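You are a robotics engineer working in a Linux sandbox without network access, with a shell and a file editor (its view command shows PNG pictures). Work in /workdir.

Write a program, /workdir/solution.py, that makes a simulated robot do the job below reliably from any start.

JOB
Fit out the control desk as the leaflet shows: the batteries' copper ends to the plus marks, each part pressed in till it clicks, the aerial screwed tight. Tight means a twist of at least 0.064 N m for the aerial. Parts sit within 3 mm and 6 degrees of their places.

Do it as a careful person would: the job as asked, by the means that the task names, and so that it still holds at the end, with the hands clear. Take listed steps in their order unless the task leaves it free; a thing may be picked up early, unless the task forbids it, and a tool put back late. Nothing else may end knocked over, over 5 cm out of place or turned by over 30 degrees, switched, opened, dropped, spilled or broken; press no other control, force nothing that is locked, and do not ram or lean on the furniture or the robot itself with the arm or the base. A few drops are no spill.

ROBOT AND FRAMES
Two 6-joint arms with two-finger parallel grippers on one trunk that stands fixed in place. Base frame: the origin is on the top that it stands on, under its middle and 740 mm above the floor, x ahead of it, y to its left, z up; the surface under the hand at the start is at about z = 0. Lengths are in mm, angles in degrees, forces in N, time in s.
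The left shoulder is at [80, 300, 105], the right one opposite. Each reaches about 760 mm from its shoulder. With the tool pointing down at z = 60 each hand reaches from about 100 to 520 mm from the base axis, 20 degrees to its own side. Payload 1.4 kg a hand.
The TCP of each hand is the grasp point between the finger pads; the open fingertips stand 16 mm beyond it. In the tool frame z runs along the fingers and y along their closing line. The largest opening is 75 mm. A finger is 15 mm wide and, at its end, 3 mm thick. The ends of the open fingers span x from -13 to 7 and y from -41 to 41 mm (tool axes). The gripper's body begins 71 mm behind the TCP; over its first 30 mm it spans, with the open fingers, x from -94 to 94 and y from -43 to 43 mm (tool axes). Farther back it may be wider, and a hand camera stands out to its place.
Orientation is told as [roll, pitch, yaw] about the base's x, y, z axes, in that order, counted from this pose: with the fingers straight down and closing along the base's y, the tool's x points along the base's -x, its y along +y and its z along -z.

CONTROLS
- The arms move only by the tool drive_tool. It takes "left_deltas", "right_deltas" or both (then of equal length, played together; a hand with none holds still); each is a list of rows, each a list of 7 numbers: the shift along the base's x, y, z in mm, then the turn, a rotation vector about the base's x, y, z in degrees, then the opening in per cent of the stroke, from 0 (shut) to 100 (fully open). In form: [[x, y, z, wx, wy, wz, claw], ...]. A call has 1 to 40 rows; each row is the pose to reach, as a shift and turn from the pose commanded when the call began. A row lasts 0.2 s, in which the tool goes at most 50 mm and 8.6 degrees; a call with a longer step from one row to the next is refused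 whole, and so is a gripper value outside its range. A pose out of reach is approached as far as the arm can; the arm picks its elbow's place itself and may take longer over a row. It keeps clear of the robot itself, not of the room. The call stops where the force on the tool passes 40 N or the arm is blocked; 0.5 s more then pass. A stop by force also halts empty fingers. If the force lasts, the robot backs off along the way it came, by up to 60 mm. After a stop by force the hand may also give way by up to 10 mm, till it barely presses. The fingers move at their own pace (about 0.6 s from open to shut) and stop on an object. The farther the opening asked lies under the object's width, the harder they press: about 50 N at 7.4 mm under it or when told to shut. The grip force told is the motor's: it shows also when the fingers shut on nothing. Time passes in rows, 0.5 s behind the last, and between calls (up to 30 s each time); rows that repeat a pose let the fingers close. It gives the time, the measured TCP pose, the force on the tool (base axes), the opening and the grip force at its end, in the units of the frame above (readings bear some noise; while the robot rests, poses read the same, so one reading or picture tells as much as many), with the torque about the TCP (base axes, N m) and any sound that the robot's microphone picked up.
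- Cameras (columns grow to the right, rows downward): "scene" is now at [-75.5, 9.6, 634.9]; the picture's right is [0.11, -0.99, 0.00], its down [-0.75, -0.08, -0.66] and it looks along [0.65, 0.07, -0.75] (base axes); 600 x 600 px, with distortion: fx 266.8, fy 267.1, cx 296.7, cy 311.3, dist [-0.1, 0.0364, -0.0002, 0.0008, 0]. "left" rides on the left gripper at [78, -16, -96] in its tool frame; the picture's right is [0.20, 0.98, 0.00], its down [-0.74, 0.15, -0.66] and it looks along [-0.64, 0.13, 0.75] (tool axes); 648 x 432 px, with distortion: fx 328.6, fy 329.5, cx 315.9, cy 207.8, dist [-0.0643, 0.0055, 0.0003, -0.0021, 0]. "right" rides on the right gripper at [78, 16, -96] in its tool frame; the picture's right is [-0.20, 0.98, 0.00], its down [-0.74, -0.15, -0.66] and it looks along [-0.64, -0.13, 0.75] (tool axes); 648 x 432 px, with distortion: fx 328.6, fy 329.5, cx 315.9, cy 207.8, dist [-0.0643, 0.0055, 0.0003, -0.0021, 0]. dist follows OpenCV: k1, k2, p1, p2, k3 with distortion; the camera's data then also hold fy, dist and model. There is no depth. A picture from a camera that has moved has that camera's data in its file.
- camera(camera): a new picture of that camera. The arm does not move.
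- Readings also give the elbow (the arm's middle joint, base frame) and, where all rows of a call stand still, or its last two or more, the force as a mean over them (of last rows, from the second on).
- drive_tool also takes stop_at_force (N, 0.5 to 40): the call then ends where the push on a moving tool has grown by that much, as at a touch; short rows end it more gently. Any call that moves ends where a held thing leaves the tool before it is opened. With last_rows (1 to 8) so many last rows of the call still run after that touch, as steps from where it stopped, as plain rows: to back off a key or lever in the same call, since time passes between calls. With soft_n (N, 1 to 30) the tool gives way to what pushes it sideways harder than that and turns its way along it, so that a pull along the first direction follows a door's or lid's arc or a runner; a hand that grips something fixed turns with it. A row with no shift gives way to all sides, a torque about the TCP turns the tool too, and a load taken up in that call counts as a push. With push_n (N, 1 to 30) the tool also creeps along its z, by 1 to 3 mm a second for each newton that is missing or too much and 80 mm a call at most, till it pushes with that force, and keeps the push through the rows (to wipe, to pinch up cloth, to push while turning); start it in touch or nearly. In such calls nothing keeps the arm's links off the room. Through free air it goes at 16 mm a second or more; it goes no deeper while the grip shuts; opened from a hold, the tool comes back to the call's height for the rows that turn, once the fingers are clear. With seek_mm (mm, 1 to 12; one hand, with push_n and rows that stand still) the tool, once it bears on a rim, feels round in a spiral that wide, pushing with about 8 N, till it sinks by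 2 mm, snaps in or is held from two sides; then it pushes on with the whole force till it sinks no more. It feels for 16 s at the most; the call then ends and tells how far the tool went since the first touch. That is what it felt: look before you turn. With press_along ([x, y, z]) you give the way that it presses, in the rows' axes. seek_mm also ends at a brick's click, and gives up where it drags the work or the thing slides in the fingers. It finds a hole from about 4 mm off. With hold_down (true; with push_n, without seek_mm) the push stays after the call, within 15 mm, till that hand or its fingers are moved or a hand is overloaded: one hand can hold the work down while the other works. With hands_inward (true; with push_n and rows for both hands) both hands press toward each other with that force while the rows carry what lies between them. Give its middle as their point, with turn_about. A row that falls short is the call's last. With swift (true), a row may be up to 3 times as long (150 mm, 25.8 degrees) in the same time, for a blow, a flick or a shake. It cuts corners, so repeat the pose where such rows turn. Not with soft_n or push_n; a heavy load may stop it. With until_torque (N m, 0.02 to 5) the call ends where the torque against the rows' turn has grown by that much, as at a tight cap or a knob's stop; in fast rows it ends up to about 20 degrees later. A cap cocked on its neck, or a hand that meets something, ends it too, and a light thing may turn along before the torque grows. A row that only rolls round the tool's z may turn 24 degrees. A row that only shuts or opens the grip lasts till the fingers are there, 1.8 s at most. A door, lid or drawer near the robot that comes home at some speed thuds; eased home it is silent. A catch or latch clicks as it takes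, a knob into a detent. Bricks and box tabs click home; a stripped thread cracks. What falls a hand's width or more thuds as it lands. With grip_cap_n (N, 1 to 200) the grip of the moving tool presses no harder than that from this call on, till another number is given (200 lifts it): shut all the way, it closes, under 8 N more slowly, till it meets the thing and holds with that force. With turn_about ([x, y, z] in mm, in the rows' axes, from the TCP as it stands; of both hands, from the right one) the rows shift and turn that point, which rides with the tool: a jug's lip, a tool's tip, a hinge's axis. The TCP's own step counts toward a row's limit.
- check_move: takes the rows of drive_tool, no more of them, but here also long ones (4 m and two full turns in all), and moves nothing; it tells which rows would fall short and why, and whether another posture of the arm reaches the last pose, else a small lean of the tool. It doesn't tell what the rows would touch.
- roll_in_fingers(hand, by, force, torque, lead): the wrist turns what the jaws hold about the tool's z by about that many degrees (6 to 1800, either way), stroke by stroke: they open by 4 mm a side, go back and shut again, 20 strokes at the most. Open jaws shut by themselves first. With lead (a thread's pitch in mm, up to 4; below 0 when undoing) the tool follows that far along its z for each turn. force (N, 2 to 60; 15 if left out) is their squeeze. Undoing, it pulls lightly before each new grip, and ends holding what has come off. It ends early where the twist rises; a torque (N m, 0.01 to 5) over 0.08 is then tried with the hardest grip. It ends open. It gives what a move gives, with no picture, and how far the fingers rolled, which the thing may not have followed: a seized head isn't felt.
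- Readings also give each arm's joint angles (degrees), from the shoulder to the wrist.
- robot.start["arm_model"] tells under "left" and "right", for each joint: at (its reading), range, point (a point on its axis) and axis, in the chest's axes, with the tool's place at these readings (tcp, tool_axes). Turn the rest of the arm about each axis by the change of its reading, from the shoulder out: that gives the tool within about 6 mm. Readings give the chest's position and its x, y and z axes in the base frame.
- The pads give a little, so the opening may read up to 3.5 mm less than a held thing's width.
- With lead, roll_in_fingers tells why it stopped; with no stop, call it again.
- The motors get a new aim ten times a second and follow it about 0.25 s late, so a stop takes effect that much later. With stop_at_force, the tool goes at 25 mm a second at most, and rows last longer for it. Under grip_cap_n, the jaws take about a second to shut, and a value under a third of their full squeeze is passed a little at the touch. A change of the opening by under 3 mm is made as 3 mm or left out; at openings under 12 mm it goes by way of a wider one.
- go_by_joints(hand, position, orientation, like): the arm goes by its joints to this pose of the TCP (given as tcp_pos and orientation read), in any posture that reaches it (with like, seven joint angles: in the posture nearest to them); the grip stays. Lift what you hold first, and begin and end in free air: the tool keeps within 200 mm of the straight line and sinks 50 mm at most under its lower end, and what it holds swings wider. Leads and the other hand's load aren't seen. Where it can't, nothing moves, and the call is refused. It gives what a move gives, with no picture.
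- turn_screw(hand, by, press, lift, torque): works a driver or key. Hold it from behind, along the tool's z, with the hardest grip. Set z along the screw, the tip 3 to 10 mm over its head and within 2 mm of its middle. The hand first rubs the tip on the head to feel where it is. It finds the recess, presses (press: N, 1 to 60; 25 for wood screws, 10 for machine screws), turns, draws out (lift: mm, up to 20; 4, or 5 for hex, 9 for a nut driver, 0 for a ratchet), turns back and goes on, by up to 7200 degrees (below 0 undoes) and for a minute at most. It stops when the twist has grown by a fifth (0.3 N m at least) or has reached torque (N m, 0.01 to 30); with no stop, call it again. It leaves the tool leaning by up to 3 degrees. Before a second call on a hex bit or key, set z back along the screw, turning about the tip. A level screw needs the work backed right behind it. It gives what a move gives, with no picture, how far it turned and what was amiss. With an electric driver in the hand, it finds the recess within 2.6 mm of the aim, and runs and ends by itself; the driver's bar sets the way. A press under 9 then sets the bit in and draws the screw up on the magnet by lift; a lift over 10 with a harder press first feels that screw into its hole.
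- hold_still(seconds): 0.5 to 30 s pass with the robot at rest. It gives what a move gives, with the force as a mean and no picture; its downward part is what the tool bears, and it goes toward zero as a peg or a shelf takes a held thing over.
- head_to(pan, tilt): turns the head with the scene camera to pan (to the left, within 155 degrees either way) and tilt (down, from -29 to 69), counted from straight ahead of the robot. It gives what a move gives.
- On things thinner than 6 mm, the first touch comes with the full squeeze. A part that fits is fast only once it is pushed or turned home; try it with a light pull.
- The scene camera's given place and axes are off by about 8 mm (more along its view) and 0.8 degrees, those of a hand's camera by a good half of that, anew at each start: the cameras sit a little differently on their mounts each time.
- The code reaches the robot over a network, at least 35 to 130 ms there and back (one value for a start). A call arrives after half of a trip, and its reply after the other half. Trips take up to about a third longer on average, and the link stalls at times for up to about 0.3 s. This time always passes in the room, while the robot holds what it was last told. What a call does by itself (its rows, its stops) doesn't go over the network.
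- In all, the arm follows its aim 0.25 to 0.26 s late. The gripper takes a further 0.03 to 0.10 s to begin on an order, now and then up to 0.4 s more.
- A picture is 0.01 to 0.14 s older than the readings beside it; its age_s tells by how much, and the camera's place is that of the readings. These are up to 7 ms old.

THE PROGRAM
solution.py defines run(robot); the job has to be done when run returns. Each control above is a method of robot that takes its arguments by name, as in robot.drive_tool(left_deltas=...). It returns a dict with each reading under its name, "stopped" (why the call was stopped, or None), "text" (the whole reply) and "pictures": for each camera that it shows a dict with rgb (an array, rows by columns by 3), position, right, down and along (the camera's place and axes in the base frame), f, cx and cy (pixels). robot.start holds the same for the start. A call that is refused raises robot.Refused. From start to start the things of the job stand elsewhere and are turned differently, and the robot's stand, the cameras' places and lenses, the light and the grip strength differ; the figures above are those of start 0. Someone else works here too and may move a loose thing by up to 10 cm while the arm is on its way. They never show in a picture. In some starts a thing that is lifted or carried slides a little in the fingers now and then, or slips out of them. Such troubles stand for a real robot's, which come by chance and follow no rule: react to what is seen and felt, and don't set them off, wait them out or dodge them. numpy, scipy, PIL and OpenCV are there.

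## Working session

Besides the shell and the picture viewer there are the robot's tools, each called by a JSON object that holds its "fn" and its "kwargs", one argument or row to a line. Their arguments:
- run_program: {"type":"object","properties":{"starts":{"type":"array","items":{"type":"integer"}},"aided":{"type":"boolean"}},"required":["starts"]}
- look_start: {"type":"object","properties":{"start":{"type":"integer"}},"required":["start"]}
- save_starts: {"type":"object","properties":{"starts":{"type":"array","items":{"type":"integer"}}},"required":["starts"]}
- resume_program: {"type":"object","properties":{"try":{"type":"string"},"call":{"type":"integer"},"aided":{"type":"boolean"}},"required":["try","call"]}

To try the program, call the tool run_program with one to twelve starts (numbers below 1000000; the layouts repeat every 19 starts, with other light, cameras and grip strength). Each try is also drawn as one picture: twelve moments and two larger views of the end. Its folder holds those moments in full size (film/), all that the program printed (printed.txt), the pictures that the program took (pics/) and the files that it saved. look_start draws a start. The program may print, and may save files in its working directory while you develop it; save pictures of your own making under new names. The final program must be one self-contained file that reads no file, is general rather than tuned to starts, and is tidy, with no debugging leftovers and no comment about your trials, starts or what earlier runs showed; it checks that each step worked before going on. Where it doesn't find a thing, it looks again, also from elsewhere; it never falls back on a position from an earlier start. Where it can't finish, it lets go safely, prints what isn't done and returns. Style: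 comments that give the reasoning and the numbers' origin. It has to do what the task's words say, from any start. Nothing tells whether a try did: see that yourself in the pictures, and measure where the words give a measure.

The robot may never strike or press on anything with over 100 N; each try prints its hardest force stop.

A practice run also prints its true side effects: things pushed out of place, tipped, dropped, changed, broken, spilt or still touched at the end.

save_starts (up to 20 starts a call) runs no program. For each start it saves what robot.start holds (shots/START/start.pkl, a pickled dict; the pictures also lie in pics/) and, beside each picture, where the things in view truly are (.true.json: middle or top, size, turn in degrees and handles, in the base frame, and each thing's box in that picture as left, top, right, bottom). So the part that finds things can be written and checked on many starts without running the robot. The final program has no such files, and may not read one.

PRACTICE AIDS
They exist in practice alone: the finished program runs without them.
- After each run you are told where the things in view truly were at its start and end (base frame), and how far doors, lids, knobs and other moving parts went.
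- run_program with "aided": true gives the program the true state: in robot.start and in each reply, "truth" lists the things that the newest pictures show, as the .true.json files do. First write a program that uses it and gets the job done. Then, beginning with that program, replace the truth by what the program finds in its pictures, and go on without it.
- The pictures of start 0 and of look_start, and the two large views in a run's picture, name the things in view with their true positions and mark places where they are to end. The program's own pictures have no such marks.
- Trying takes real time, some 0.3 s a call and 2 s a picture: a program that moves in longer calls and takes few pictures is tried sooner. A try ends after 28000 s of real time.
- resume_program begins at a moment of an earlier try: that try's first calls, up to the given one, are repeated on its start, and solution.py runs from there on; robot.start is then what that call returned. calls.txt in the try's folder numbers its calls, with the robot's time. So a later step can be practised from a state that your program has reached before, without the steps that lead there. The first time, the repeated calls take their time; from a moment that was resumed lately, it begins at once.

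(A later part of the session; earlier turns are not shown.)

```bash
cd /workdir && for f in src/65*.py src/70*.py; do echo "#### $f"; cat $f; done
```

```text
#### src/65_planning.py


# ---------------------------------------------------------------------------
# Planning: routes through joint space, grasps, and where to set a part down to take it anew
# ---------------------------------------------------------------------------

PARKED = {hand: np.array([25.0 * side, -20.0, 65.0, 75.0, 0.0, 0.0]) for hand, side in SIDE.items()}
ROUTE_MARGIN = 25.0  # the arm trails its command and cuts corners
HOVER = 45.0  # from this far back along the fingers the camera has the part in full view
LIFT = 35.0
SLACK = 4.0  # each finger passes a part by this much
REGRASP = 60.0  # what setting a part down and taking it again costs, in the units of tool_costs


def other_hand(hand):
    return "right" if hand == "left" else "left"


def room_at(arm, q, spheres, boxes):
    """The clearance of the arm at each of a stack of read joint angles."""
    own = carried(arm.calibration.tool(arm.hand, q), spheres)
    return np.minimum(clearance(np.concatenate([own, link_spheres(arm.hand, q)], -2), boxes), own_clearance(arm.hand, q))


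def find_route(arm, goal, boxes, opening=0.0):
    """The cheapest way to the goal, straight or by way of lifted postures."""
    hand, spheres, ends = arm.hand, arm.spheres(opening), np.array([arm.q, goal])
    nodes = [*ends]
    for q in ends:
        tool = forward(hand, q)
        inward = unit((BASE[hand] - tool[:3, 3]) * [1, 1, 0])
        nodes += [solve(hand, shift(*(up * UP + back * inward)) @ tool) for up, back in ((35, 0), (80, 10), (130, 60), (60, -60))]
        nodes.append(np.r_[np.clip(q[0], -50, 50), PARKED[hand][1:5], q[5]])
    nodes = np.array([np.clip(q, JOINT_MIN + 2, JOINT_MAX - 2) for q in nodes if np.isfinite(q).all()])
    end_room, end_places = room_at(arm, ends, spheres, boxes), forward(hand, ends)[:, :3, 3]

    def leg_cost(a, b):
        rows = len(joints_between(hand, a, b))
        q = np.linspace(a, b, 2 * rows + 1)[1:]
        # Near its two ends the route can't have more room than they have.
        away = norm(forward(hand, q)[:, None, :3, 3] - end_places)
        wanted = np.minimum(ROUTE_MARGIN, (end_room + 0.4 * away).min(1))
        room = room_at(arm, q, spheres, boxes)
        if (room < np.minimum(wanted - 2, 0.4 * wanted)).any():
            return np.inf
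        return rows + 1 + 0.4 * np.maximum(wanted - room, 0).sum()

    cost, before, waiting = np.r_[0.0, np.full(len(nodes) - 1, np.inf)], {}, set(range(len(nodes)))
    while 1 in waiting:
        here = min(waiting, key=lambda k: cost[k])
        if cost[here] == np.inf:
            raise Setback(f"no clear way for the {hand} arm")
        waiting.remove(here)
        for there in sorted(waiting):
            if 1 in waiting and cost[here] + 2 < min(cost[there], cost[1]):
                through = cost[here] + leg_cost(nodes[here], nodes[there])
                if through < cost[there]:
                    cost[there], before[there] = through, here
    route = [1]
    while before[route[0]]:
        route.insert(0, before[route[0]])
    return nodes[route]


def way_in(tools):
    """The poses that the hand passes as it comes along its fingers, and goes straight up with the part."""
    tools = tools[..., None, :, :]
    return np.concatenate([tools @ shift(z=[0, -12, -26, -HOVER]), shift(z=[LIFT]) @ tools], -3)


def tool_costs(bench, arm, tools, widths, without=None, leeway=0.0):
    """What speaks against taking or leaving a part at each of a stack of tool poses; inf where it can't be done.

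    Once a move is under way, a leeway (mm and degrees) keeps small changes from undoing its plan.
    """
    hand, shape = arm.hand, tools.shape[:-2]
    tools, widths = tools.reshape(-1, 4, 4), np.broadcast_to(widths, shape).ravel()
    lean = angle_between(tools[:, :3, 2], -UP)
    costs = np.where(lean < 62 + 2 * leeway, 0.15 * lean, np.inf)
    for _, failed, extra in [failure for failure in bench.failures if failure[0] == hand]:
        costs[(norm(tools[:, :3, 3] - failed[:3, 3]) < 12) & (norm(tools[:, :3, :3] - failed[:3, :3]).max(-1) < 0.1)] += extra
    chosen = np.flatnonzero(costs < np.inf)
    stops = way_in(tools[chosen])
    q = arm.calibration.joints(hand, stops)
    spare, own = joint_room(q).min(1), np.nan_to_num(own_clearance(hand, q).min(1))
    costs[chosen] += np.where((spare > 3 - leeway) & (own > -8 - leeway), np.maximum(15 - spare, 0) + 1.5 * np.maximum(20 - own, 0), np.inf)
    costs[chosen] += 0.01 * abs(np.nan_to_num(q[:, 0, 5])) + 0.05 * np.maximum(norm(tools[chosen, :3, 3] - BASE[hand]) - 380, 0)
    groups = (bench.floor(), placed(bench.desk, DESK_BULK),
              bench.clutter(without) + arm_boxes(other_hand(hand), PARKED[other_hand(hand)]))
    for width in np.unique(widths):
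        live = (widths[chosen] == width) & (costs[chosen] < np.inf)
        spheres = np.concatenate([carried(stops[live], hand_spheres(hand, width + 2 * SLACK)), link_spheres(hand, q[live])], -2)
        for boxes, plenty, passed in zip(groups, (4, 6, 12), (1, 5, 5)):  # leaving never brings the ground nearer
            room = clearance(spheres[:, :passed], boxes, plenty).min(1)
            costs[chosen[live]] += np.where(room > 0.7 - leeway, 40 * (1 - room / plenty) ** 2, np.inf)
    return costs.reshape(shape)


def hold_costs(bench, arms, thing, poses, holds=None):
    """For the thing at each of the poses, each hand and each hold: the least cost over its twins, and that tool pose."""
    kind = thing.kind
    tools = poses[:, None, None] @ kind.twins[None, None] @ kind.holds[None, :, None]
    costs = np.full((len(poses), len(arms), *tools.shape[1:3]), np.inf)
    for side, arm in enumerate(arms):
        for_arm = slice(None) if holds is None else holds[side]
        if len(kind.holds[for_arm]):
            costs[:, side][:, for_arm] = tool_costs(bench, arm, tools[:, for_arm], kind.widths[for_arm, None], thing)
    return costs.min(-1), np.take_along_axis(tools[:, None], costs.argmin(-1)[..., None, None, None], 3)[:, :, :, 0]


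def free_placements(bench, thing, rest, count):
    """Poses for the thing on level ground with room round it, at some spread places."""
    kind = thing.kind
    x, y = grid(np.arange(-230, 131, 15.0), np.arange(-285, 286, 15.0))
    spots = apply(bench.board, np.c_[x, y, np.zeros(len(x))])
    spots[:, 2] = Ground((bench.board, BOARD_HALF)).height(spots)
    size = norm(apply(rest, kind.shape.corners)[:, :2]).max() + 4
    probes = np.c_[spots[:, :2], np.full(len(x), BOARD_TOP + 2), np.full(len(x), size)][:, None]
    room = clearance(probes, placed(bench.desk, DESK_BULK) + bench.clutter(thing), 70)
    even = (abs((abs(np.c_[x, y]) - BOARD_HALF).max(1)) > size) & (clearance(probes, placed(bench.board, BATTERY_PEGS)) > 0)
    merit = np.where(even & (room > 12), room - 0.15 * norm(spots - (290, 0, 0)), -np.inf)
    chosen = []
    while len(chosen) < count and merit.max() > -np.inf:
        chosen.append(spots[merit.argmax()])
        merit[norm(spots - chosen[-1]) < 100] = -np.inf
    alike = np.sum((rest @ kind.twins @ inverse(rest))[:, 2, 2] > 0.9999)  # turns about the vertical that change nothing
    return np.array([shift(*spot) @ rot_z(yaw) @ rest for spot in chosen for yaw in np.arange(0, 360 / alike, 30)]).reshape(-1, 4, 4)


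def turning_room(bench, arm, tool, axis, thing):
    """The angles about the vertical through axis, in falling order, that the hand can turn through from this pose."""
    angles = np.arange(240, -241, -6.0)
    q = arm.calibration.joints(arm.hand, shift(*axis) @ rot_z(angles) @ shift(*-axis) @ tool)
    clear = joint_room(q) > 6
    idle = other_hand(arm.hand)
    boxes = bench.obstacles(thing) + arm_boxes(idle, PARKED[idle])
    if clear.any():
        clear[clear] = room_at(arm, q[clear], hand_spheres(arm.hand, 14 + 2 * SLACK), boxes) > 6
    runs = np.cumsum(~clear)
    return angles[clear & (runs == runs[len(angles) // 2]) | (angles == 0)]


class Plan:
    """How to take a thing, and where to put it: on the ground, or in its seat if stopover is None."""

    def __init__(self, cost, thing, arm, hold, tool, stopover=None):
        self.cost, self.thing, self.arm, self.hold, self.tool, self.stopover = cost, thing, arm, hold, tool, stopover


def plan_move(bench, arms, thing, seat, stops):
    """The first move of the cheapest chain of grasps that ends with the thing in its seat, setting it down at most stops times."""
    take, tools = (each[0] for each in hold_costs(bench, arms, thing, thing.pose[None]))
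    fit_in, seated = (each[0] for each in hold_costs(bench, arms, thing, (bench.desk @ seat.local)[None]))
    if thing.kind is AERIAL:  # it takes several turns, so long strokes count
        for index in zip(*np.nonzero(fit_in < np.inf)):
            stroke = np.ptp(turning_room(bench, arms[index[0]], seated[index], (bench.desk @ seat.local)[:3, 3], thing))
            fit_in[index] += 4000 / stroke if stroke > 30 else np.inf
    onward, choice = fit_in, np.full(fit_in.shape, -1)
    if stops and take.min() < np.inf:
        stopovers = np.concatenate([free_placements(bench, thing, rest, 2 + stops * 2) for rest in thing.kind.rests[:stops]])
        # With one stop only the holds that are good at one end or the other matter.
        useful = (take < take.min() + 30) | (fit_in < fit_in.min() + 20) if stops == 1 else None
        there = hold_costs(bench, arms, thing, stopovers, useful)[0]
        for _ in range(2 * stops - 1 if len(stopovers) else 0):
            via = there + REGRASP + (there + onward).min((1, 2))[:, None, None]
            onward, choice = np.minimum(fit_in, via.min(0)), np.where(fit_in <= via.min(0), -1, via.argmin(0))
    total = take + onward
    best = np.unravel_index(total.argmin(), total.shape)
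    return Plan(total[best], thing, arms[best[0]], best[1], tools[best], stopovers[choice[best]] if choice[best] >= 0 else None)


def best_plan(bench, arms, seat):
    """The simplest good plan for any loose part that suits the seat."""
    plans = []
    for stops, good_enough in enumerate((85, 200, np.inf)):
        for thing in bench.loose(seat.kind):
            plans.append(plan_move(bench, arms, thing, seat, stops))
            if stops and plans[-1].cost < good_enough:
                break
        best = min(plans, key=lambda plan: plan.cost, default=None)
        if best is not None and best.cost < good_enough:
            return best
    return None
#### src/70_surveying.py


# ---------------------------------------------------------------------------
# Getting about and looking round
# ---------------------------------------------------------------------------


class Surveyor:
    """Moves the arms through free air, calibrates them on the desk and finds the loose parts."""

    def __init__(self, robot):
        self.robot = robot
        self.bench = self.first_look()
        self.arms = [Arm(robot, hand, self.bench.calibration) for hand in SIDE]
        half = np.add(BOARD_HALF, ZONE_MARGIN)
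        self.spots = np.stack(grid(np.arange(-half[0], 200, 30), np.arange(-half[1], half[1], 30), [5.0]), 1)  # on the board
        self.interest = np.where((abs(self.spots[:, :2]) < np.add(BOARD_HALF, 20)).all(1), 1.0, 0.4)

    def first_look(self):
        picture = self.robot.start["pictures"]["scene"]
        for pan, tilt in ((0, 50), (-20, 45), (20, 45)):
            try:
                return Bench(picture)
            except Setback:
                self.robot.head_to(pan=pan, tilt=tilt)
                picture = self.robot.camera(camera="scene")["pictures"]["scene"]
        return Bench(picture)

    def other(self, arm):
        return self.arms[arm is self.arms[0]]

    def route(self, arm, q, opening=0.0):
        idle = self.other(arm)
        return find_route(arm, q, self.bench.obstacles(arm.load) + arm_boxes(idle.hand, idle.q), opening)

    def park(self, arm):
        if abs(arm.q - PARKED[arm.hand]).max() > 5:
            arm.follow(self.route(arm, PARKED[arm.hand]))

    def travel(self, arm, q, opening=None):
        """One arm works at a time; the other waits high up on its own side."""
        self.park(self.other(arm))
        arm.follow(self.route(arm, q, opening or 0.0), opening)

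    def clear_postures(self, arm, tools, margin):
        """The joint angles of those tool poses that are in easy reach and have this much room."""
        q = self.bench.calibration.joints(arm.hand, tools)
        q = q[joint_room(q) > 5]
        idle = other_hand(arm.hand)
        boxes = self.bench.obstacles() + arm_boxes(idle, PARKED[idle])
        return q[room_at(arm, q, hand_spheres(arm.hand, OPEN), boxes) > margin] if len(q) else q

    def calibrate(self, arm):
        """Three pictures of the desk from different sides give the arm's joint offsets and the camera's mount."""
        bench, calibration = self.bench, self.bench.calibration
        yaw, tilt = grid(np.arange(-180, 180, 15.0), (0, -15, -25))
        postures = self.clear_postures(arm, shift(*bench.desk[:3, 3]) @ rot_z(yaw) @ rot_y(tilt) @ TOOL_DOWN @ shift(z=-105), 12)
        sights = unit((forward(arm.hand, postures) @ arm.mount)[:, :3, 3] - bench.desk[:3, 3])
        pictures, tried, views, mounted = [self.robot.start["pictures"][arm.hand]], [], [], 0.0
        while len(views) < 3:
            if len(tried) >= min(8, len(postures)):
                raise Setback(f"the {arm.hand} hand's camera doesn't find the desk")
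            effort = abs(postures - arm.q).sum(1) / 3000
            tried.append(np.argmin(effort + (sights @ sights[tried].T).max(1) if tried else effort))
            self.travel(arm, postures[tried[-1]])
            pictures.append(arm.look().picture)
            if not views:
                arm.mount, mounted = find_mount(arm.hand, pictures)
            view = arm.view(pictures[-1])
            # The scene camera's picture is too coarse to be sure which way round the desk stands.
            starts = [(bench.desk, 15, 2.5)] if views else [(bench.desk @ rot_z(flip), 39, 7.5) for flip in (0, 180)]
            seen = max((search_desk(bench.outline, view, *start) for start in starts), key=lambda found: found.count)
            log("  desk", gap(bench.desk, seen.pose), seen.share, seen.count, "mount", mounted)  #DEV
            if seen.share > 0.7 and seen.count > 100 and mounted > 0.6:
                if apart(bench.desk, seen.pose)[1] > 90:
                    calibration.move_desk(bench.desk @ rot_z(180))
                before = bench.desk
                calibration.learn(arm.hand, arm.q, seen)
                bench.move_all(bench.desk @ inverse(before))
                views.append((view, inverse(seen.pose) @ view.pose))
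        arm.balance = desk_balance(views[0][0], views[0][0].pose @ inverse(views[0][1]))
        for view, from_desk in views:
            view = arm.view(view.picture, bench.desk @ from_desk @ inverse(arm.mount))
            bench.read_marks(view, bench.desk)
            bench.absorb(view)

    def plan_lookouts(self, arm, spots):
        """Postures from which the hand's camera looks down on the bench, and which spots each one shows well."""
        x, y, yaw, pitch = grid(np.arange(60, 480, 70.0), SIDE[arm.hand] * np.arange(-60, 510, 70.0),
                                np.arange(-180, 180, 45.0), (0.0, 22.0))
        tools = shift(x, y, 160) @ rot_z(yaw) @ rot_y(pitch) @ TOOL_DOWN
        postures = self.clear_postures(arm, tools, 20)
        view = View(self.robot.start["pictures"][arm.hand], arm.mount)
        cover_hand(view, STILL, OPEN)
        view.blocked = cv2.dilate(view.blocked, np.ones((31, 31), np.uint8))  # room for the rest of a part
        view.blocked[:25] = view.blocked[-25:] = view.blocked[:, :25] = view.blocked[:, -25:] = 1
        view.blockers, shown = self.bench.blockers() + ARM_FEET, []
        for view.pose in self.bench.calibration.tool(arm.hand, postures) @ arm.mount:
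            shown.append(view.sees(spots) * ramp(norm(spots - view.eye), 430, 320))
        return postures, np.array(shown)

    def miss(self, place, reach):
        """A part has gone from this place: the ground round it has to be seen anew, and first."""
        self.interest = np.maximum(self.interest, 0.2) + 10 * (norm(apply(self.bench.board, self.spots)[:, :2] - place[:2]) < reach)

    def survey(self, kinds, limit):
        """Looks round, with at most limit pictures, until all parts of these kinds are found.
        A doubtful one gets two more looks from close by."""
        bench, lookouts, looks = self.bench, None, {}
        spots = apply(bench.board, self.spots)
        spots[:, 2] = bench.ground().height(spots) + 5
        for _ in range(limit):
            weights = self.interest * any(bench.wanting(kind) for kind in kinds)
            doubtful = [thing for thing in bench.things if thing.score < SURE and thing.kind in kinds and looks.get(thing, 0) < 2]
            for thing in doubtful:
                weights[norm(spots - thing.place) < 40] += 10 * self.interest.max()
            if not weights.any():
                break
            lookouts = lookouts or [self.plan_lookouts(arm, spots) for arm in self.arms]
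            choices = []
            for arm, (postures, shown) in zip(self.arms, lookouts):
                effort = 200 + abs(postures - arm.q).max(1) + 150 * (abs(self.other(arm).q - PARKED[other_hand(arm.hand)]).max() > 5)
                worth = shown @ weights / effort
                choices.append((worth.max(), worth.argmax(), arm, postures, shown))
            _, best, arm, postures, shown = max(choices, key=lambda choice: choice[0])
            self.interest *= 1 - 0.85 * shown[best]
            for thing in doubtful:
                looks[thing] = looks.get(thing, 0) + shown[best][norm(spots - thing.place).argmin()]
            # The next look should come from somewhere else.
            shown *= np.minimum(abs(postures - postures[best]).max(1) / 80, 1)[:, None]
            self.travel(arm, postures[best], OPEN)
            bench.absorb(arm.look())

    def find_desk_again(self):
        """Looks from above, with both arms out of the way."""
        for arm in self.arms:
            self.park(arm)
        picture = self.robot.camera(camera="scene")["pictures"]["scene"]
        desk, score = desk_from_above(View(picture, None, neutralising(picture["rgb"])), self.bench.board)
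        log("scene again", desk, score)  #DEV
        poses = [desk_pose(*desk) @ rot_z(flip) for flip in (0, 180)]
        pose = min(poses, key=lambda pose: apart(pose, self.bench.desk)[1])
        mm, degrees = apart(pose, self.bench.desk)
        if score > 0.3 and (mm > 20 or degrees > 5):  # less may be the scene camera's own error
            self.bench.calibration.move_desk(pose)
```

```bash
cd /workdir && cat src/75*.py
```

```text
# ---------------------------------------------------------------------------
# Taking a part, setting it down, pressing it home
# ---------------------------------------------------------------------------

PRESS_STEPS = (12, 20, 28, 36)  # N; push fits need 6 to 30, and the joints' friction takes some


class Fitter(Surveyor):
    def reach(self, arm, tool):
        """Goes through free air to a hover pose."""
        q = self.bench.calibration.joints(arm.hand, tool)
        if joint_room(q) < 0:
            raise Setback("a pose is out of reach")
        self.travel(arm, q)

    def confirm_reach(self, arm, tool):
        """Near its own base, only the robot itself knows how far it will go."""
        if own_clearance(arm.hand, self.bench.calibration.joints(arm.hand, way_in(tool))).min() < 15:
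            if "short" in self.robot.check_move(**{arm.hand + "_deltas": arm.rows([arm.reading_for(tool)])})["text"]:
                raise Setback("the arm can't get that close to itself")

    def take(self, plan):
        """Hovers, looks, and grips the thing where it is seen to be."""
        bench, arm, thing, tool = self.bench, plan.arm, plan.thing, plan.tool
        kind, width = thing.kind, thing.kind.widths[plan.hold]
        self.attempt = (arm.hand, tool)
        arm.opening = OPEN
        for _ in range(3):
            self.reach(arm, tool @ shift(z=-HOVER))
            view = arm.look()
            bench.absorb(view)
            keep("hover", view=view, kind=kind.name, pose=thing.pose, width=arm.width, tool=arm.tool)  #DEV
            if thing not in bench.things or thing.view is not view:
                bench.doubt(thing)
                raise Setback(f"the {kind.name} isn't as it was last seen")
            tools = thing.pose @ kind.twins @ kind.holds[plan.hold]
            costs = tool_costs(bench, arm, tools, width, thing) + 0.1 * np.array([apart(tool, each)[1] for each in tools])
            if costs.min() > plan.cost + 25:
                raise Setback(f"there is no room to take the {kind.name} that way")
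            (mm, degrees), tool = apart(tool, tools[costs.argmin()]), tools[costs.argmin()]
            log("   hover", kind.name, thing.place, "moved", mm, degrees, "cost", costs.min(), "score", thing.score)  #DEV
            if mm < 15 and degrees < 20:
                break
        arm.opening = width + 2 * SLACK
        arm.straight(tool @ shift(z=-HOVER))
        self.confirm_reach(arm, tool)
        arm.straight(tool @ shift(z=-24))
        arm.ease(tool, 3)
        arm.grip(0)
        if abs(arm.width - width + 1.5) > 4:  # the pads give by up to 3.5 mm
            self.let_go(arm, max(arm.width, width))
            bench.doubt(thing)
            raise Setback(f"the fingers missed the {kind.name}")
        arm.load, arm.in_hand = thing, inverse(arm.tool) @ thing.pose
        arm.held_width = arm.width
        arm.straight(shift(z=LIFT) @ arm.tool, 7.0)
        self.check_load(arm, arm.look(), 3.0)

    def let_go(self, arm, width, back=HOVER):
        """Opens just enough, and leaves along the fingers."""
        tool = arm.tool
        if arm.load is not None:
            arm.load.pose, arm.load = tool @ arm.in_hand, None
        arm.grip(width + 2 * SLACK)
        arm.straight(tool @ shift(z=-back), 9.0)

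    def check_load(self, arm, view, doubt):
        """Finds how the part lies in the fingers. doubt: by how many mm it may have slid since it was last seen."""
        thing, tool = arm.load, arm.tool
        kind, view.blockers = thing.kind, []
        if arm.width < arm.held_width - 4:
            raise Setback(f"the {kind.name} has slipped out")

        def fitted(start, mm):
            # The pads centre the part and square it; it can slide between them and swing about the closing line.
            spread = np.array([mm, 0.7 * mm, mm, mm, 2 * mm, mm])
            turn = np.kron(np.eye(2), tool[:3, :3])
            trust = turn @ np.diag(spread**-2) @ turn.T
            return judged(view, kind, fit(kind.shape, tool @ start, [view], trust, (3 * mm + 2, 2 * mm + 1, 3, 2)))

        best = fitted(arm.in_hand, doubt)
        if best.share < 0.7:
            slides = [shift(x, 0, z) @ rot_y(swing) for x, z, swing in
                      ((5, 0, 0), (-5, 0, 0), (0, 5, 0), (0, -5, 0), (0, 10, 0), (0, 0, 12), (0, 0, -12), (0, 0, 25), (0, 0, -25))]
            best = max([best] + [fitted(slide @ arm.in_hand, 3.0) for slide in slides], key=lambda found: found.share)
        log("   load", gap(arm.in_hand, inverse(tool) @ best.pose), "share", best.share, best.count, "score", best.score, "w", arm.width)  #DEV
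        keep("load", view=view, kind=kind.name, pose=best.pose, width=arm.width, tool=tool)  #DEV
        if best.share < 0.35:
            raise Setback(f"the {kind.name} isn't seen in the fingers")
        arm.in_hand = inverse(tool) @ best.pose
        thing.pose = best.pose

    def tool_for(self, arm, poses):
        """The best way to bring the part, as it lies in the fingers, to one of the poses: (cost, the part's pose)."""
        poses = (poses[:, None] @ arm.load.kind.twins).reshape(-1, 4, 4)
        costs = tool_costs(self.bench, arm, poses @ inverse(arm.in_hand), arm.width, arm.load)
        return costs.min(), poses[costs.argmin()]

    def set_down(self, arm, pose):
        thing = arm.load
        cost, pose = self.tool_for(arm, pose[None]) if pose is not None else (np.inf, None)
        for rest in thing.kind.rests:
            if cost == np.inf:
                cost, pose = self.tool_for(arm, free_placements(self.bench, thing, rest, 5))
        if cost == np.inf:
            raise Setback(f"there is nowhere to set the {thing.kind.name} down")
        self.reach(arm, shift(z=LIFT) @ pose @ inverse(arm.in_hand))
        self.check_load(arm, arm.look(), 1.5)
        tool = pose @ inverse(arm.in_hand)
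        arm.straight(shift(z=10) @ tool, 8.0)
        arm.straight(shift(z=-5) @ tool, 3.0)  # the height is known to 3 mm, and the soft arm presses only lightly
        log("   down", gap(tool, arm.tool))  #DEV
        arm.play([shift(z=max(arm.read[2, 3] - arm.aim[2, 3] - 2, 0)) @ arm.aim])
        self.let_go(arm, arm.width + 2)
        thing.range = np.inf
        arm.grip(OPEN)
        self.bench.absorb(arm.look())

    def see_desk(self, arm, view):
        """The desk's pose as this picture has it."""
        bench = self.bench
        view.blockers = [(kind.shape.solids, bench.desk @ seat.local) for seat in bench.seats if seat.filled for kind in [seat.kind]]
        if arm.load is not None:
            view.cover(arm.load.kind.shape.solids, arm.tool @ arm.in_hand, 4)
        seen = fit(bench.outline, bench.desk, [view], [4, 4, 3, 1, 1, 2], (9, 6, 3, 2))
        if seen.share < 0.7:
            seen = max(seen, search_desk(bench.outline, view, bench.desk, 18, 7.5), key=lambda found: found.count)
        log("   desk", gap(bench.desk, seen.pose), seen.share, seen.count)  #DEV
        if seen.share < 0.5 or seen.count < 30:
            raise Setback("the desk isn't where it was")
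        return seen

    def line_up(self, arm, seat):
        """Brings the part to just above its socket. Part and desk are measured in the same
        picture, so the arm's own errors drop out. Gives the part's pose when seated."""
        bench = self.bench
        cost, target = self.tool_for(arm, (bench.desk @ seat.local)[None])
        if cost == np.inf:
            raise Setback(f"the {seat.kind.name} can't be fitted as it is held")
        local = inverse(bench.desk) @ target
        self.attempt = (arm.hand, target @ inverse(arm.in_hand))
        self.reach(arm, shift(z=seat.depth + 26) @ target @ inverse(arm.in_hand))
        for height, steps in ((9, 2), (2, 3)):
            view = arm.look()
            self.check_load(arm, view, 1.5)
            seen = self.see_desk(arm, view)
            keep("lineup", view=view, kind=seat.kind.name, pose=arm.load.pose, desk=seen.pose, width=arm.width, tool=arm.tool)  #DEV
            target = seen.pose @ local
            arm.ease(seen.pose @ shift(z=seat.depth + height) @ local @ inverse(arm.in_hand), steps)
        return target

    def press_in(self, arm, seat):
        target = self.line_up(arm, seat)
        point = apply(arm.in_hand, [seat.kind.middle])[0]

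        def height():
            return (arm.tool @ arm.in_hand)[2, 3] - target[2, 3]

        home = shift(z=-height()) @ arm.aim
        clicks, force = arm.clicks, 4
        arm.play([*poses_between(arm.aim, home, 2.5, 3), arm.pushing(home, force, point)])
        log("   in", gap(target, arm.tool @ arm.in_hand))  #DEV
        for harder in PRESS_STEPS:
            if arm.clicks > clicks:
                break
            arm.play([arm.pushing(home, each, point) for each in np.linspace(force, harder, 4)[1:]] + [arm.pushing(home, harder, point)])
            force = harder
            log("   push", force, gap(target, arm.tool @ arm.in_hand), arm.clicks - clicks)  #DEV
        rest = shift(z=max(height(), 0)) @ home
        arm.play([arm.pushing(rest, each, point) for each in np.linspace(force, -2, 5)[1:]])
        log("   eased", gap(target, arm.tool @ arm.in_hand))  #DEV
        thing = arm.load
        self.let_go(arm, arm.width, 35)
        view = arm.look()
        seen = self.see_desk(arm, view)
        view.blockers = [(DESK_BODY, seen.pose)] if seat.kind is not BATTERY else []
        found = fit(seat.kind.shape, seen.pose @ inverse(self.bench.desk) @ target, [view], [3, 3, 4, 3, 3, 3], (8, 5, 3, 2))
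        log("   seated", gap(seat.local, inverse(seen.pose) @ found.pose), found.share)  #DEV
        keep("seated", view=view, kind=seat.kind.name, pose=found.pose, desk=seen.pose, width=arm.width, tool=arm.tool)  #DEV
        seat.filled = True
        self.bench.things.remove(thing)
        self.bench.outline.bay_covered |= seat.kind is COVER
```

```bash
cd /workdir && cat dev/exp5.py dev/exp6.py; ls runs; cat dev/data.py; cat dev/t15.py; cat dev/t18.py
```

```text
def dump(b,tag):
    keep(tag,board=b.board,leaflet=b.leaflet,cal=b.calibration.state,plus=b.plus,things=[(t.kind.name,t.pose,t.score,t.range) for t in b.things],filled=[s.filled for s in b.seats])
def run(robot):
    import traceback
    robot=Spy(robot);t0=_time.process_time();S=Fitter(robot);b=S.bench
    for arm in S.arms: S.calibrate(arm)
    S.survey(KINDS,14);b.surveyed=True;dump(b,'survey');keep('arms',mounts=[a.mount for a in S.arms],bal=[a.balance for a in S.arms])
    for seat in b.seats[:-1]:
        for n in range(4):
            if seat.filled: break
            try:
                if b.wanting(seat.kind,SURE): S.survey([seat.kind],4)
                p=best_plan(b,S.arms,seat)
                if p is None: log('NO PLAN',seat.kind.name);break
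                log('PLAN',seat.kind.name,p.thing.place,p.arm.hand,p.hold,p.cost,p.stopover is not None)
                S.take(p)
                S.press_in(p.arm,seat) if p.stopover is None else S.set_down(p.arm,p.stopover)
            except Setback as e:
                log('SETBACK',e);print(e)
                for a in S.arms:
                    if a.load is not None: print('stop');return
    print('t',robot.t,'cpu %.0f'%(_time.process_time()-t0),'pics',robot.pics,[s.filled for s in b.seats])
def run(robot):
    robot=Spy(robot);t0=_time.process_time();S=Fitter(robot);b=S.bench
    for arm in S.arms: S.calibrate(arm)
    S.survey(KINDS,4);b.surveyed=True
    seat=b.seats[-1]
    p=best_plan(b,S.arms,seat);arm=p.arm
    log('PLAN',seat.kind.name,p.thing.place,p.arm.hand,p.hold,p.cost,p.stopover is not None)
    S.take(p)
    target=S.line_up(arm,seat)
    point=apply(arm.in_hand,[(0,0,0)])[0]
    height=lambda:(arm.tool@arm.in_hand)[2,3]-target[2,3]
    home=shift(z=-height())@arm.aim
    arm.play([*poses_between(arm.aim,home,2.5,3),arm.pushing(home,3,point)])
    log('in',gap(target,arm.tool@arm.in_hand),arm.q)
    def see():
        view=arm.look();seen=S.see_desk(arm,view);view.blocked[:]=0;cover_hand(view,arm.tool,arm.width)
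        f=fit(AERIAL.shape,seen.pose@shift(*AERIAL_STUD,5),[view],[3,3,4,3,3,3],(8,5,3,2))
        log('  aerial',(inverse(seen.pose)@f.pose)[:3,3],(inverse(seen.pose)@f.pose)[:3,2]*57,f.share)
        keep('seated',view=view,kind='aerial',pose=f.pose,desk=seen.pose)
    see()
    for k in range(6):
        r=robot.roll_in_fingers(hand=arm.hand,by=360,lead=1.0,force=15,torque=0.08);arm.note(r);log(r['text']);arm.load=None
        see()
        if 'twist' in r['text'] or 'tight' in r['text']: break
    print('t',robot.t,'cpu %.0f'%(_time.process_time()-t0),'pics',robot.pics)
002_start1
003_start12
004_start12
005_start12
006_start10
006_start18
006_start25
006_start6
007_start26
007_start6
008_start13
008_start18
008_start6
008_start7
009_start12
009_start6
010_start0
010_start5
011_start2
011_start4
012_start2
012_start4
import sys,pickle,glob,json,os
sys.path.insert(0,'/workdir/dev')
from lib import *
np.set_printoptions(precision=1,suppress=True,linewidth=220)
def picfiles(run): return [f for f in sorted(glob.glob(f'/workdir/runs/{run}/pics/*.png'),key=lambda f:int(os.path.basename(f).split('_')[0])) if not os.path.basename(f).startswith('000')]
def loadpic(f):
    j=json.load(open(f[:-4]+'.json'));j['rgb']=cv2.imread(f)[...,::-1].copy()
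    if 'f' not in j: print(list(j))
    return j
def records(run,tags=None):
    F=picfiles(run);out=[]
    with open(f'/workdir/runs/{run}/keep.pkl','rb') as fh:
        while True:
            try: tag,k=pickle.load(fh)
            except EOFError: break
            if tags and tag not in tags: continue
            for a,b in list(k.items()):
                if isinstance(b,dict) and 'cam' in b and b['n']:
                    k[a]=View(loadpic(F[b['n']-1]),b['pose'],b['balance']);k[a].file=F[b['n']-1];k[a].n=b['n']
            out.append((tag,k))
    return out
def crop(view,point,half=60,scale=4,overlay=None,label=None):
    c=view.project(np.array([point],float))[0];x0,y0=np.round(c-half).astype(int)
    M=np.array([[scale,0,-x0*scale+(scale-1)/2],[0,scale,-y0*scale+(scale-1)/2]],float)
    im=cv2.warpAffine(view.picture['rgb'][...,::-1],M,(int(2*half*scale),)*2,flags=cv2.INTER_CUBIC)
    for px,col in overlay or []:
        for p in px@M[:,:2].T+M[:,2]: cv2.circle(im,tuple(int(round(v*4)) for v in p),4,col,-1,cv2.LINE_AA,2)
    im=im[::-1,::-1].copy()
    if label: cv2.putText(im,label,(3,14),0,0.45,(0,255,255),1,cv2.LINE_AA)
    return im
def sheet(ims,cols,out='/workdir/v/a.png'):
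    ims=list(ims)
    while len(ims)%cols: ims.append(ims[0]*0)
    cv2.imwrite(out,np.vstack([np.hstack(ims[i:i+cols]) for i in range(0,len(ims),cols)]))
K={k.name:k for k in KINDS}
def board_of(s):
    from layouts import layout
    L={t['name']:t for t in layout(s%19)};return shift(*L['radio board']['centre'][:2],9)@rot_z(L['radio board']['yaw']+90)
def prepared(run):
    s=int(run.split('start')[1]);R=records(run);B=board_of(s)
    end=[k for t,k in R if t=='end'][0];desk=desk_pose(*end['cal'][18:]);bal={}
    for t,k in R:
        if 'view' not in k: continue
        v=k['view'];cover_hand(v,v.pose@inverse(end['mounts'][k['hand']]),k['width'])
        if t=='desk' and k['hand'] not in bal:
            pts=apply(k['fit'],np.c_[(*grid(np.arange(-110,111,10.),[-62,26,62]),np.zeros(69))])
            px=v.project(pts);bal[k['hand']]=neutralising(v.lookup(v.picture['rgb'],px[v.shows(px)]))
        v.balance=np.float32(bal[k['hand']])
    return R,B,desk
from data import *
from layouts import layout
import lib,time
lib.log=lambda *a:None
class Rb: pass
def truth_pose(t,B):
    k=K[t['name']];c=t['centre'];tilt=t.get('tilt',0)
    if k is BATTERY or tilt<45: rest=k.rests[0]
    else: rest=k.rests[1]
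    return come_to_rest(k,shift(c[0],c[1],0)@rot_z(t['yaw']+90*(k is JOYSTICK and tilt>45))@rest,B)
def make(s):
    st=pickle.load(open(f'../shots/{s}/start.pkl','rb'));L=layout(s);N={t['name']:t for t in L}
    b=Bench.__new__(Bench);b.calibration=Calibration();d=N['control desk'];b.calibration.state[18:]=[*d['centre'][:2],d['yaw']]
    b.board=board_of(s);t=N['control desk leaflet'];b.leaflet=shift(*t['centre'][:2],0)@rot_z(t['yaw']+90)@shift(-96.5)
    b.seats=all_seats();b.things=[];b.surveyed=True;b.failures=[]
    for t in L:
        if t['name'] in K:
            f=Fit(truth_pose(t,b.board),1);f.view=Rb();f.view.eye=np.zeros(3);b.things.append(Thing(K[t['name']],f))
            if t['name']=='arming plug' and t['tilt']<45: b.things[-1].pose=shift(*t['centre'][:2],10)
    r=Rb();r.start=st
    return b,[Arm(r,h,b.calibration) for h in SIDE]
if __name__=='__main__':
  for s in map(int,sys.argv[1:]):
    b,arms=make(s);out=[];t0=time.time()
    for seat in b.seats:
        o=seat.kind.name[:3]+':'
        for n in range(4):
            P=b.loose(seat.kind)
            if not P: o+='none';break
            p=best_plan(b,arms,seat)
            if p is None: o+="FAIL"+str(P[0].place[:2].round());b.things.remove(P[0]);break
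            o+=f'{p.arm.hand[0]}{p.hold}/{p.cost:.0f}'
            if p.stopover is None: b.things.remove(p.thing);break
            p.thing.pose=p.stopover;o+='>'
        seat.filled=True;out.append(o)
    print(s,*out,'%.0fs'%(time.time()-t0))
from data import *
run=sys.argv[1];tags=sys.argv[2].split(',')
R=records(run,tags);ims=[]
for t,k in R:
    v=k['view'];kind=K[k['kind']]
    pts,px,nn,cc=v.edges_of(kind.shape,k['pose'])
    ims.append(crop(v,apply(k['pose'],[kind.middle])[0],100,2,[(px,(0,255,0))],f"{t} {v.n} {kind.name}"))
a=int(sys.argv[3]) if len(sys.argv)>3 else 0
sheet(ims[a:a+12],4)
```

```bash
cd /workdir && sed -n 1,140p runs/011_start2/dev.txt | cut -c1-230
```

```text
scene [295.3 101.2 -18.5] 0.66 0.77
  #1 drive r 9r [-115.1 -108.   291.8  -13.8  -60.5  -22.7  100. ] t 4.8 [ 283.7 -403.8  408.5] [  0.  -59.6 -24.9] [0.8 1.1 5.4] 75.0
  #2 drive l 7r [-122.  -176.    35.9   -5.9  -15.2  -44.7  100. ] t 6.9 [276.  119.6 148. ] [ -0.1 -14.9 -45. ] [ 3.2 -2.3  2.4] 75.0
  #3 pic 1 left
  desk [14.4 -7.3  4.1 -0.9 -1.3 -2.5] 0.93 354.63
  #4 drive l 17r [ 19.2 -19.2   3.6  -4.7  17.5 119.2 100. ] t 12.9 [295.1  99.8 153.2] [-0.4  0.4 74.9] [-1.7  1.4 -1.9] 75.0
  #5 pic 2 left
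  desk [-2.7  1.4 -1.2  0.3  0.6  0.2] 0.95 355.72
  #6 drive l 21r [  14.9   44.3   20.3  -14.7  -26.6 -162.   100. ] t 18.4 [309.1 144.  172.2] [ -7.8 -19.4 -88.4] [ 1.3 -0.3  0.9] 75.0
  #7 drive l 5r [  7.3  -5.9 -30.1  -7.2  -6.  -28.7 100. ] t 20.0 [318.1 139.2 142.1] [  -0.2  -24.7 -119.9] [ 4.3 -2.4  2. ] 75.0
  #8 pic 3 left
  desk [-0.6  0.1 -0.2 -0.2  0.2 -0. ] 0.96 394.7
  mount [-0.1  0.1 -0.   0.   0.  -0. ] 0.99 [1.07, 1.0, 0.98]
    found battery [311.3 -97.1  15.9] up [ 0. -0.  1.] 0.51 []
    found battery [360.4 268.4  16. ] up [0. 0. 1.] 0.82 []
    found radio module [ 288.1 -174.5   25.1] up [0. 0. 1.] 0.52 []
    found trim knob [217.8 -96.6  18.5] up [0. 0. 1.] 0.81 []
    found arming plug [ 239.  -142.8   19.2] up [ 0.  1. -0.] 0.68 []
    found joystick module [310.1 -88.7  24.4] up [-0.  1. -0.] 0.98 ['battery']
    found battery [297.3 295.8  15.1] up [ 0. -0.  1.] 0.73 []
    found aerial [346.6 368.4  54.7] up [-0. -0.  1.] 0.94 []
    found battery [ 301.7 -105.1   15.7] up [ 0. -0.  1.] 0.43 []
  #9 drive l 20r [-33.9 264.6 268.3 -33.9 -31.1 139.3 100. ] t 29.1 [283.7 403.4 408.5] [  0.1 -59.6  24.7] [-2.4  0.6 -5.2] 75.0
  #10 drive r 17r [  -3.9  466.7 -268.3  -11.5   36.6   82.1  100. ] t 33.2 [281.3  61.3 144.7] [  0.  -25.2  59.7] [-2.3 -2.6 -1. ] 75.0
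  #11 pic 4 right
  desk [ 4.6 11.7 10.4  2.  -1.9  1.4] 0.93 369.27
  #12 drive r 9r [-22.2  38.4  -0.    0.   -0.  -60.  100. ] t 37.2 [256.6 101.2 143.6] [  0.5 -25.1  -0.2] [ 0.  -2.3 -0.9] 75.0
  #13 pic 5 right
  desk [-2.1  1.2  1.9  0.2 -0.1  0.5] 0.93 312.99
  #14 drive r 16r [ 55.9 -42.9   0.   -0.    0.  105.  100. ] t 41.5 [313.5  58.3 139.3] [  0.2 -24.3 104.8] [-0.5 -2.1 -1.2] 75.0
  #15 pic 6 right
  desk [ 0.5 -0.1 -0.8  0.3  0.1  0.1] 0.94 399.28
  mount [-0.1  0.1  0.2  0.   0.   0. ] 1.0 [1.04, 1.0, 0.98]
    found battery cover [ 392.8 -218.6   24.1] up [0. 0. 1.] 0.76 []
    found joystick module [312.  -89.3  23.8] up [-0.  1. -0.] 1.0 ['joystick module']
    found battery [360.3 270.3  14.9] up [-0.  0.  1.] 0.91 ['battery']
  #16 drive r 10r [ -37.7 -202.4   20.9  -22.7    5.2  -57.8  100. ] t 48.2 [ 275.2 -143.7  162. ] [-0.4 -2.7 46.7] [3.3 3.5 3. ] 75.0
  #17 pic 7 right
    found radio module [ 286.9 -175.7   24.4] up [ 0. -0.  1.] 0.88 ['radio module']
  #18 drive r 12r [ 70.    1.6   2.6  -3.6  -2.5  89.9 100. ] t 52.6 [ 343.8 -141.8  166.6] [ -2.9   0.5 136.6] [0.9 0.9 1. ] 75.0
  #19 pic 8 right
  #20 drive r 21r [ -96.2  -10.6   -6.     7.5   26.2 -160.9  100. ] t 58.4 [ 249.  -154.1  159.1] [ 14.9   6.5 -25. ] [2.4 0.6 2.5] 75.0
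  #21 drive r 8r [ 25.3   6.1   5.6   6.9  19.2 -58.3 100. ] t 60.6 [ 273.9 -146.8  164.8] [  3.2  22.2 -86.9] [ 2.8 -1.   2.8] 75.0
  #22 pic 9 right
  #23 drive r 14r [   9.  -257.   245.2  -73.2  -44.8   49.6  100. ] t 64.8 [ 285. -404.  409.] [  0.2 -59.7 -24.8] [-0.2  1.7 -3.6] 75.0
  #24 drive l 9r [  -7.6 -113.5 -248.7  -33.8   49.    15.3  100. ] t 67.3 [277.2 292.6 163.6] [-1.5 -1.2 42.4] [0.1 0.  2. ] 75.0
  #25 pic 10 left
    found battery [356.5 269.9  13.6] up [ 0. -0.  1.] 0.98 ['battery']
    found battery [247.2 294.4  15.2] up [-0. -0.  1.] 0.99 []
    found battery [292.9 295.8  15.4] up [ 0. -0.  1.] 0.97 ['battery']
  #26 drive l 21r [ -25.3 -132.4   -4.4   24.1    3.8 -161.3  100. ] t 72.9 [250.  157.5 157.6] [  10.2   11.8 -119.2] [ 0.3 -1.4  1.2] 75.0
  #27 drive l 8r [-50.3 -86.    4.9  13.9  -4.1 -59.6 100. ] t 75.1 [199.5  72.2 161.8] [  0.2  21.6 178. ] [ 0.6 -0.4  0.2] 75.0
  #28 pic 11 left
  #29 drive l 4r [  70.3 -140.    -0.5   -0.    -0.2   -0.   100. ] t 76.8 [269.1 -65.3 161.9] [  0.2  22.2 177.4] [-0.3  1.5  0.3] 75.0
  #30 pic 12 left
    doubt joystick module [305.5 -86.5  21.1] 0.29 0.59
    found joystick module [312.2 -90.   28.6] up [0. 1. 0.] 0.89 ['joystick module']
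  #31 drive l 14r [ 78.7 426.6   0.1 -17.4  17.6  88.3 100. ] t 80.9 [350.5 359.2 161. ] [  1.4   0.2 -92.8] [ 5.1 -0.9  2.8] 75.0
  #32 pic 13 left
  #33 drive l 21r [-219.3 -353.6    0.9   -1.9    2.5  135.   100. ] t 86.4 [129.1   4.4 162.5] [-0.7  0.7 42. ] [ 2.1 -3.4  1.5] 75.0
  #34 pic 14 left
  #35 drive l 10r [ 73.5  71.   -1.1   0.3  -1.4 -45.  100. ] t 89.7 [203.6  75.8 161.3] [-0.7 -0.3 -2.5] [ 1.6 -2.6  2.3] 75.0
  #36 pic 15 left
  #37 drive l 12r [ 80.  327.8 248.8  12.7 -58.7  25.7 100. ] t 93.1 [283.8 403.8 409.6] [  0.3 -59.5  24.8] [-2.7  1.7 -6.9] 75.0
  #38 drive r 14r [ -82.4  401.1 -244.9   36.2   48.7  -15.3  100. ] t 96.6 [201.   -1.8 166.9] [  3.2   0.8 -43.2] [1.8 3.2 2.1] 75.0
  #39 pic 16 right
    found joystick module [309.7 -87.4  21.9] up [ 0.  1. -0.] 0.96 ['joystick module']
  #40 drive r 6r [  74.3 -142.3   -2.4   -2.5   -2.2   44.9  100. ] t 99.0 [ 274.3 -145.   163. ] [ 1.  -2.1  1.6] [-2.7 -2.1 -3.3] 75.0
  #41 pic 17 right
  #42 drive r 21r [  8.6 185.1   3.7 -33.5  -7.6 160.8 100. ] t 104.5 [283.5  37.7 167.9] [ -7.1  19.9 164.1] [ 0.4 -1.1  1.2] 75.0
  #43 drive r 2r [-15.5  29.2   1.   -4.5  -2.3  14.6 100. ] t 105.4 [269.4  67.1 169.4] [  -2.8   22.8 -179.8] [-2.  -3.9 -2.1] 75.0
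  #44 pic 18 right
  #45 drive r 12r [   6.7 -212.1   -4.3   18.7   19.9  -87.5  100. ] t 109.3 [ 277.8 -142.1  163. ] [-2.5 -1.5 92. ] [2.6 3.1 2.6] 75.0
  #46 pic 19 right
  #47 drive r 21r [ 116.2    7.9    1.4    8.7   31.9 -161.1  100. ] t 115.0 [ 389.3 -135.9  165.4] [  7.6  18.7 -71. ] [ 0.7 -0.6 -0.3] 75.0
  #48 drive r 2r [ 23.2 -11.2   1.3   2.3   4.7 -14.6 100. ] t 116.1 [ 413.5 -146.9  166.7] [  3.4  21.8 -87.1] [3.4 1.  1.4] 75.0
  #49 pic 20 right
  #50 drive r 1r [  0.   0.   0.   0.   0.   0. 100.] t 117.5 [ 413.6 -146.8  166.6] [  3.4  21.8 -87.1] [-0.4  0.1 -0.4] 75.0
  #51 pic 21 right
  #52 drive r 12r [-137.8  -70.5   -3.6  -20.9  -18.1   87.7  100. ] t 121.3 [ 279.3 -215.8  162.6] [ 0.8 -2.9  1.3] [2.  0.7 1.5] 75.0
  #53 pic 22 right
  #54 drive r 12r [  0.    2.5   0.8  -3.6  -1.5  89.9 100. ] t 125.0 [ 278.6 -213.9  163.3] [-2.5 -1.4 91.1] [1.4 0.9 2.3] 75.0
  #55 pic 23 right
  #56 drive r 12r [ -7.2 213.4   4.  -18.8 -19.3  87.5 100. ] t 128.8 [269.5  -2.6 166.8] [ -2.6  22.8 179.9] [-1.1 -2.  -0.1] 75.0
  #57 pic 24 right
PLAN battery [292.9 295.8  15.4] left 0 17.31 False
  #58 drive r 23r [  60.6 -362.7  199.    98.2  -15.4 -135.   100. ] t 134.9 [ 331.5 -365.   364.8] [-26.4 -45.4  21.7] [-2.2  1.4 -5.5] 75.0
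  #59 drive r 5r [-46.7 -40.3  43.9  15.4 -14.4 -25.2 100. ] t 136.4 [ 283.8 -405.1  409. ] [ -0.8 -59.9 -24.3] [-0.9  0.7 -4.4] 75.0
  #60 drive l 17r [  18.7 -110.5 -336.2   39.9   57.3 -104.9  100. ] t 140.5 [302.3 293.6  76. ] [  1.5  -0.9 -92.3] [1.1 0.2 1.7] 75.0
  #61 pic 25 left
   hover battery [295.  295.5  15.5] moved 2.05 0.22 cost 6.43 score 0.97
  #62 drive l 1r [ 2.  -0.5  0.   0.2 -0.   0.1 29.3] t 142.5 [302.1 293.6  73.6] [  0.9  -0.8 -92.4] [-0.7 -0.5  0.2] 22.0
  #63 drive l 2r [  0.1  -0.  -21.1  -0.    0.   -0.   29.3] t 143.5 [304.2 293.3  55. ] [  1.4  -0.9 -92.3] [0.3 0.1 1.4] 22.0
  #64 drive l 2r [ 0.1 -0.  -8.6  0.1  0.1 -0.1 29.3] t 144.4 [304.2 292.7  46. ] [  1.4  -0.6 -92.7] [-0.8  1.7  0.8] 22.0
  #65 drive l 2r [ 0.2  0.3 -8.3 -0.1  0.2  0.1 29.3] t 145.4 [305.3 293.2  38.2] [  1.2  -0.7 -92.7] [ 0.1 -0.4  0.7] 22.0
  #66 drive l 2r [-0.5 -0.  -8.9  0.1  0.1  0.  29.3] t 146.4 [304.2 293.4  29.3] [  1.2  -0.7 -92.7] [-0.9 -0.3  0.1] 22.0
    ease miss [ 0.3 -0.2 -0.1  0.1  0.1  0.1]
  #67 drive l 1r [0. 0. 0. 0. 0. 0. 0.] t 147.3 [304.4 293.2  28.7] [  0.9  -0.5 -92.7] [ 1.2 -0.2  1.5] 12.7
  #68 drive l 6r [ 0.  -0.2 36.4  0.  -0.1 -0.1  0. ] t 149.1 [303.1 293.5  60.7] [  0.5  -0.5 -92.8] [-0.1 -0.1 -1.1] 12.7
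  #69 pic 26 left
   load [ 0.4 -0.5 -1.2 -0.2  1.2  0.1] share 1.0 35.0 score 0.87 w 12.7
  #70 drive l 10r [ -24.1 -187.    19.6   -2.7    0.9   71.8    0. ] t 152.1 [279.9 106.2  84.2] [ -1.3  -2.2 -20.8] [1.7 0.1 0.6] 12.7
  #71 pic 27 left
   load [-0.2 -0.1  0.2  0.  -0.6  0.5] share 0.81 29.95 score 0.66 w 12.7
   desk [-1.  -1.5  0.1 -0.2 -0.2 -0.2] 0.96 238.76
  #72 drive l 2r [-0.4 -0.6 -8.8  0.1  0.2  0.1  0. ] t 153.2 [279.7 105.6  76.2] [ -1.4  -2.2 -20.9] [ 3.2 -1.9  1.6] 12.7
  #73 drive l 2r [-0.5 -0.6 -9.4  0.2  0.3  0.3  0. ] t 154.1 [279.9 105.8  66.5] [ -1.2  -1.7 -20.8] [ 0.9 -1.1  1.2] 12.7
    ease miss [-0.8 -0.8  0.1 -0.1 -0.   0.2]
  #74 pic 28 left
   load [ 0.1 -0.  -0.1 -0.   0.2 -0.2] share 0.73 26.96 score 0.63 w 12.7
   desk [-1.3 -1.5  0.2 -0.3 -0.1 -0.2] 0.96 231.33
  #75 drive l 1r [-0.3 -0.3 -2.3 -0.1 -0.  -0.   0. ] t 155.1 [279.4 105.   64.7] [ -1.2  -1.7 -20.8] [-1.   0.3  0.4] 12.7
  #76 drive l 1r [-0.2  0.1 -2.6 -0.1 -0.1 -0.   0. ] t 155.9 [279.2 105.4  62.4] [ -1.2  -1.7 -20.8] [0.8 0.8 0.4] 12.7
  #77 drive l 1r [-0.3 -0.4 -2.6 -0.2 -0.1 -0.   0. ] t 156.6 [278.9 104.8  58.9] [ -1.3  -1.8 -20.8] [ 1.6 -0.3 -0.7] 12.7
    ease miss [ 0.1  0.2  0.8 -0.1 -0.  -0.1]
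  #78 drive l 8r [ -0.2   1.6 -20.3   0.5   0.1  -0.    0. ] t 158.8 [278.  104.9  46.5] [ -1.6  -2.1 -20.7] [ 0.6 -1.4  5.5] 12.7
   in [-1.   0.   2.8 -0.3 -0.1  0.1]
  #79 drive l 4r [ -0.7   3.4 -10.1   1.1   0.1  -0.    0. ] t 160.2 [277.9 104.9  45.1] [ -1.4  -2.2 -20.7] [ 0.8 -1.2 10.1] 12.7 !! heard: snap
   push 12 [-1.1  0.1  1.4 -0.1 -0.3  0.1] 0
  #80 drive l 4r [ -1.    3.6 -10.    1.1   0.1  -0.    0. ] t 161.6 [278.2 105.6  43.4] [ -1.4  -2.3 -20.6] [ 0.2 -0.6 16.3] 12.7
   push 20 [-0.8  0.7 -0.3 -0.1 -0.4  0.2] 0
  #81 drive l 4r [-1.3  3.9 -9.8  1.1  0.1 -0.1  0. ] t 163.0 [278.  105.8  42.8] [ -1.5  -2.7 -20.6] [-0.7 -0.8 22.2] 12.7
   push 28 [-0.9  0.9 -0.9 -0.4 -0.7  0.2] 0
  #82 drive l 4r [-1.6  4.1 -9.6  1.1  0.1 -0.1  0. ] t 164.3 [276.  106.3  40.9] [ -1.4  -2.4 -20.7] [ 0.4 -1.3 29. ] 12.7
   push 36 [-3.   1.5 -2.8 -0.2 -0.5  0.1] 0
  #83 drive l 4r [  4.9 -17.5  47.1  -5.1  -0.6   0.2   0. ] t 165.7 [277.8 105.2  45.1] [ -1.8  -2.2 -20.5] [-4.4  3.3 -1.2] 12.7
   eased [-1.2  0.3  1.4 -0.5 -0.2  0.3]
  #84 drive l 1r [ 0.   0.   0.   0.   0.   0.  27.6] t 167.0 [277.7 104.6  45.1] [ -1.6  -2.1 -20.6] [-0.8  0.6 -1.3] 20.8
  #85 drive l 4r [-1.3  2.5 35.  -0.2 -0.2  0.1 27.6] t 168.4 [276.6 107.3  76. ] [ -1.4  -1.5 -20.5] [-1.7  1.  -2.3] 20.8
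  #86 pic 29 left
   desk [-1.2 -0.1  0.6 -0.1 -0.  -0. ] 0.89 238.36
   seated [ 1.4  0.3 -1.4  0.1 -0.8  0.7] 0.67
  #87 drive l 9r [-74.9 -99.5  82.5  -5.3  25.2  61.3  27.6] t 171.2 [203.7   7.  159.8] [-1.9 22.2 41.7] [-2.6  2.9 -2.6] 20.8
  #88 pic 30 left
    found joystick module [308.4 -89.9  25.9] up [ 0.  1. -0.] 0.96 ['joystick module']
  #89 drive l 15r [ 81.3 397.6 247.8  47.4 -67.6 -12.9  27.6] t 175.5 [283.  405.1 408.7] [ -0.2 -59.5  25.2] [ 0.8 -1.6 -0.1] 20.8
  #90 drive r 9r [  -6.7  187.1 -247.8   12.4   56.5   24.6  100. ] t 178.0 [ 278.9 -216.1  163.8] [ 0.9 -3.3  1.6] [ 4.5 -0.5  2.4] 75.0
  #91 pic 31 right
  #92 drive r 12r [137.8  70.5   3.6  20.9  18.1 -87.7 100. ] t 181.6 [ 413.6 -147.8  166. ] [  3.4  22.2 -87. ] [-5.   0.8 -1.9] 75.0
  #93 pic 32 right
```

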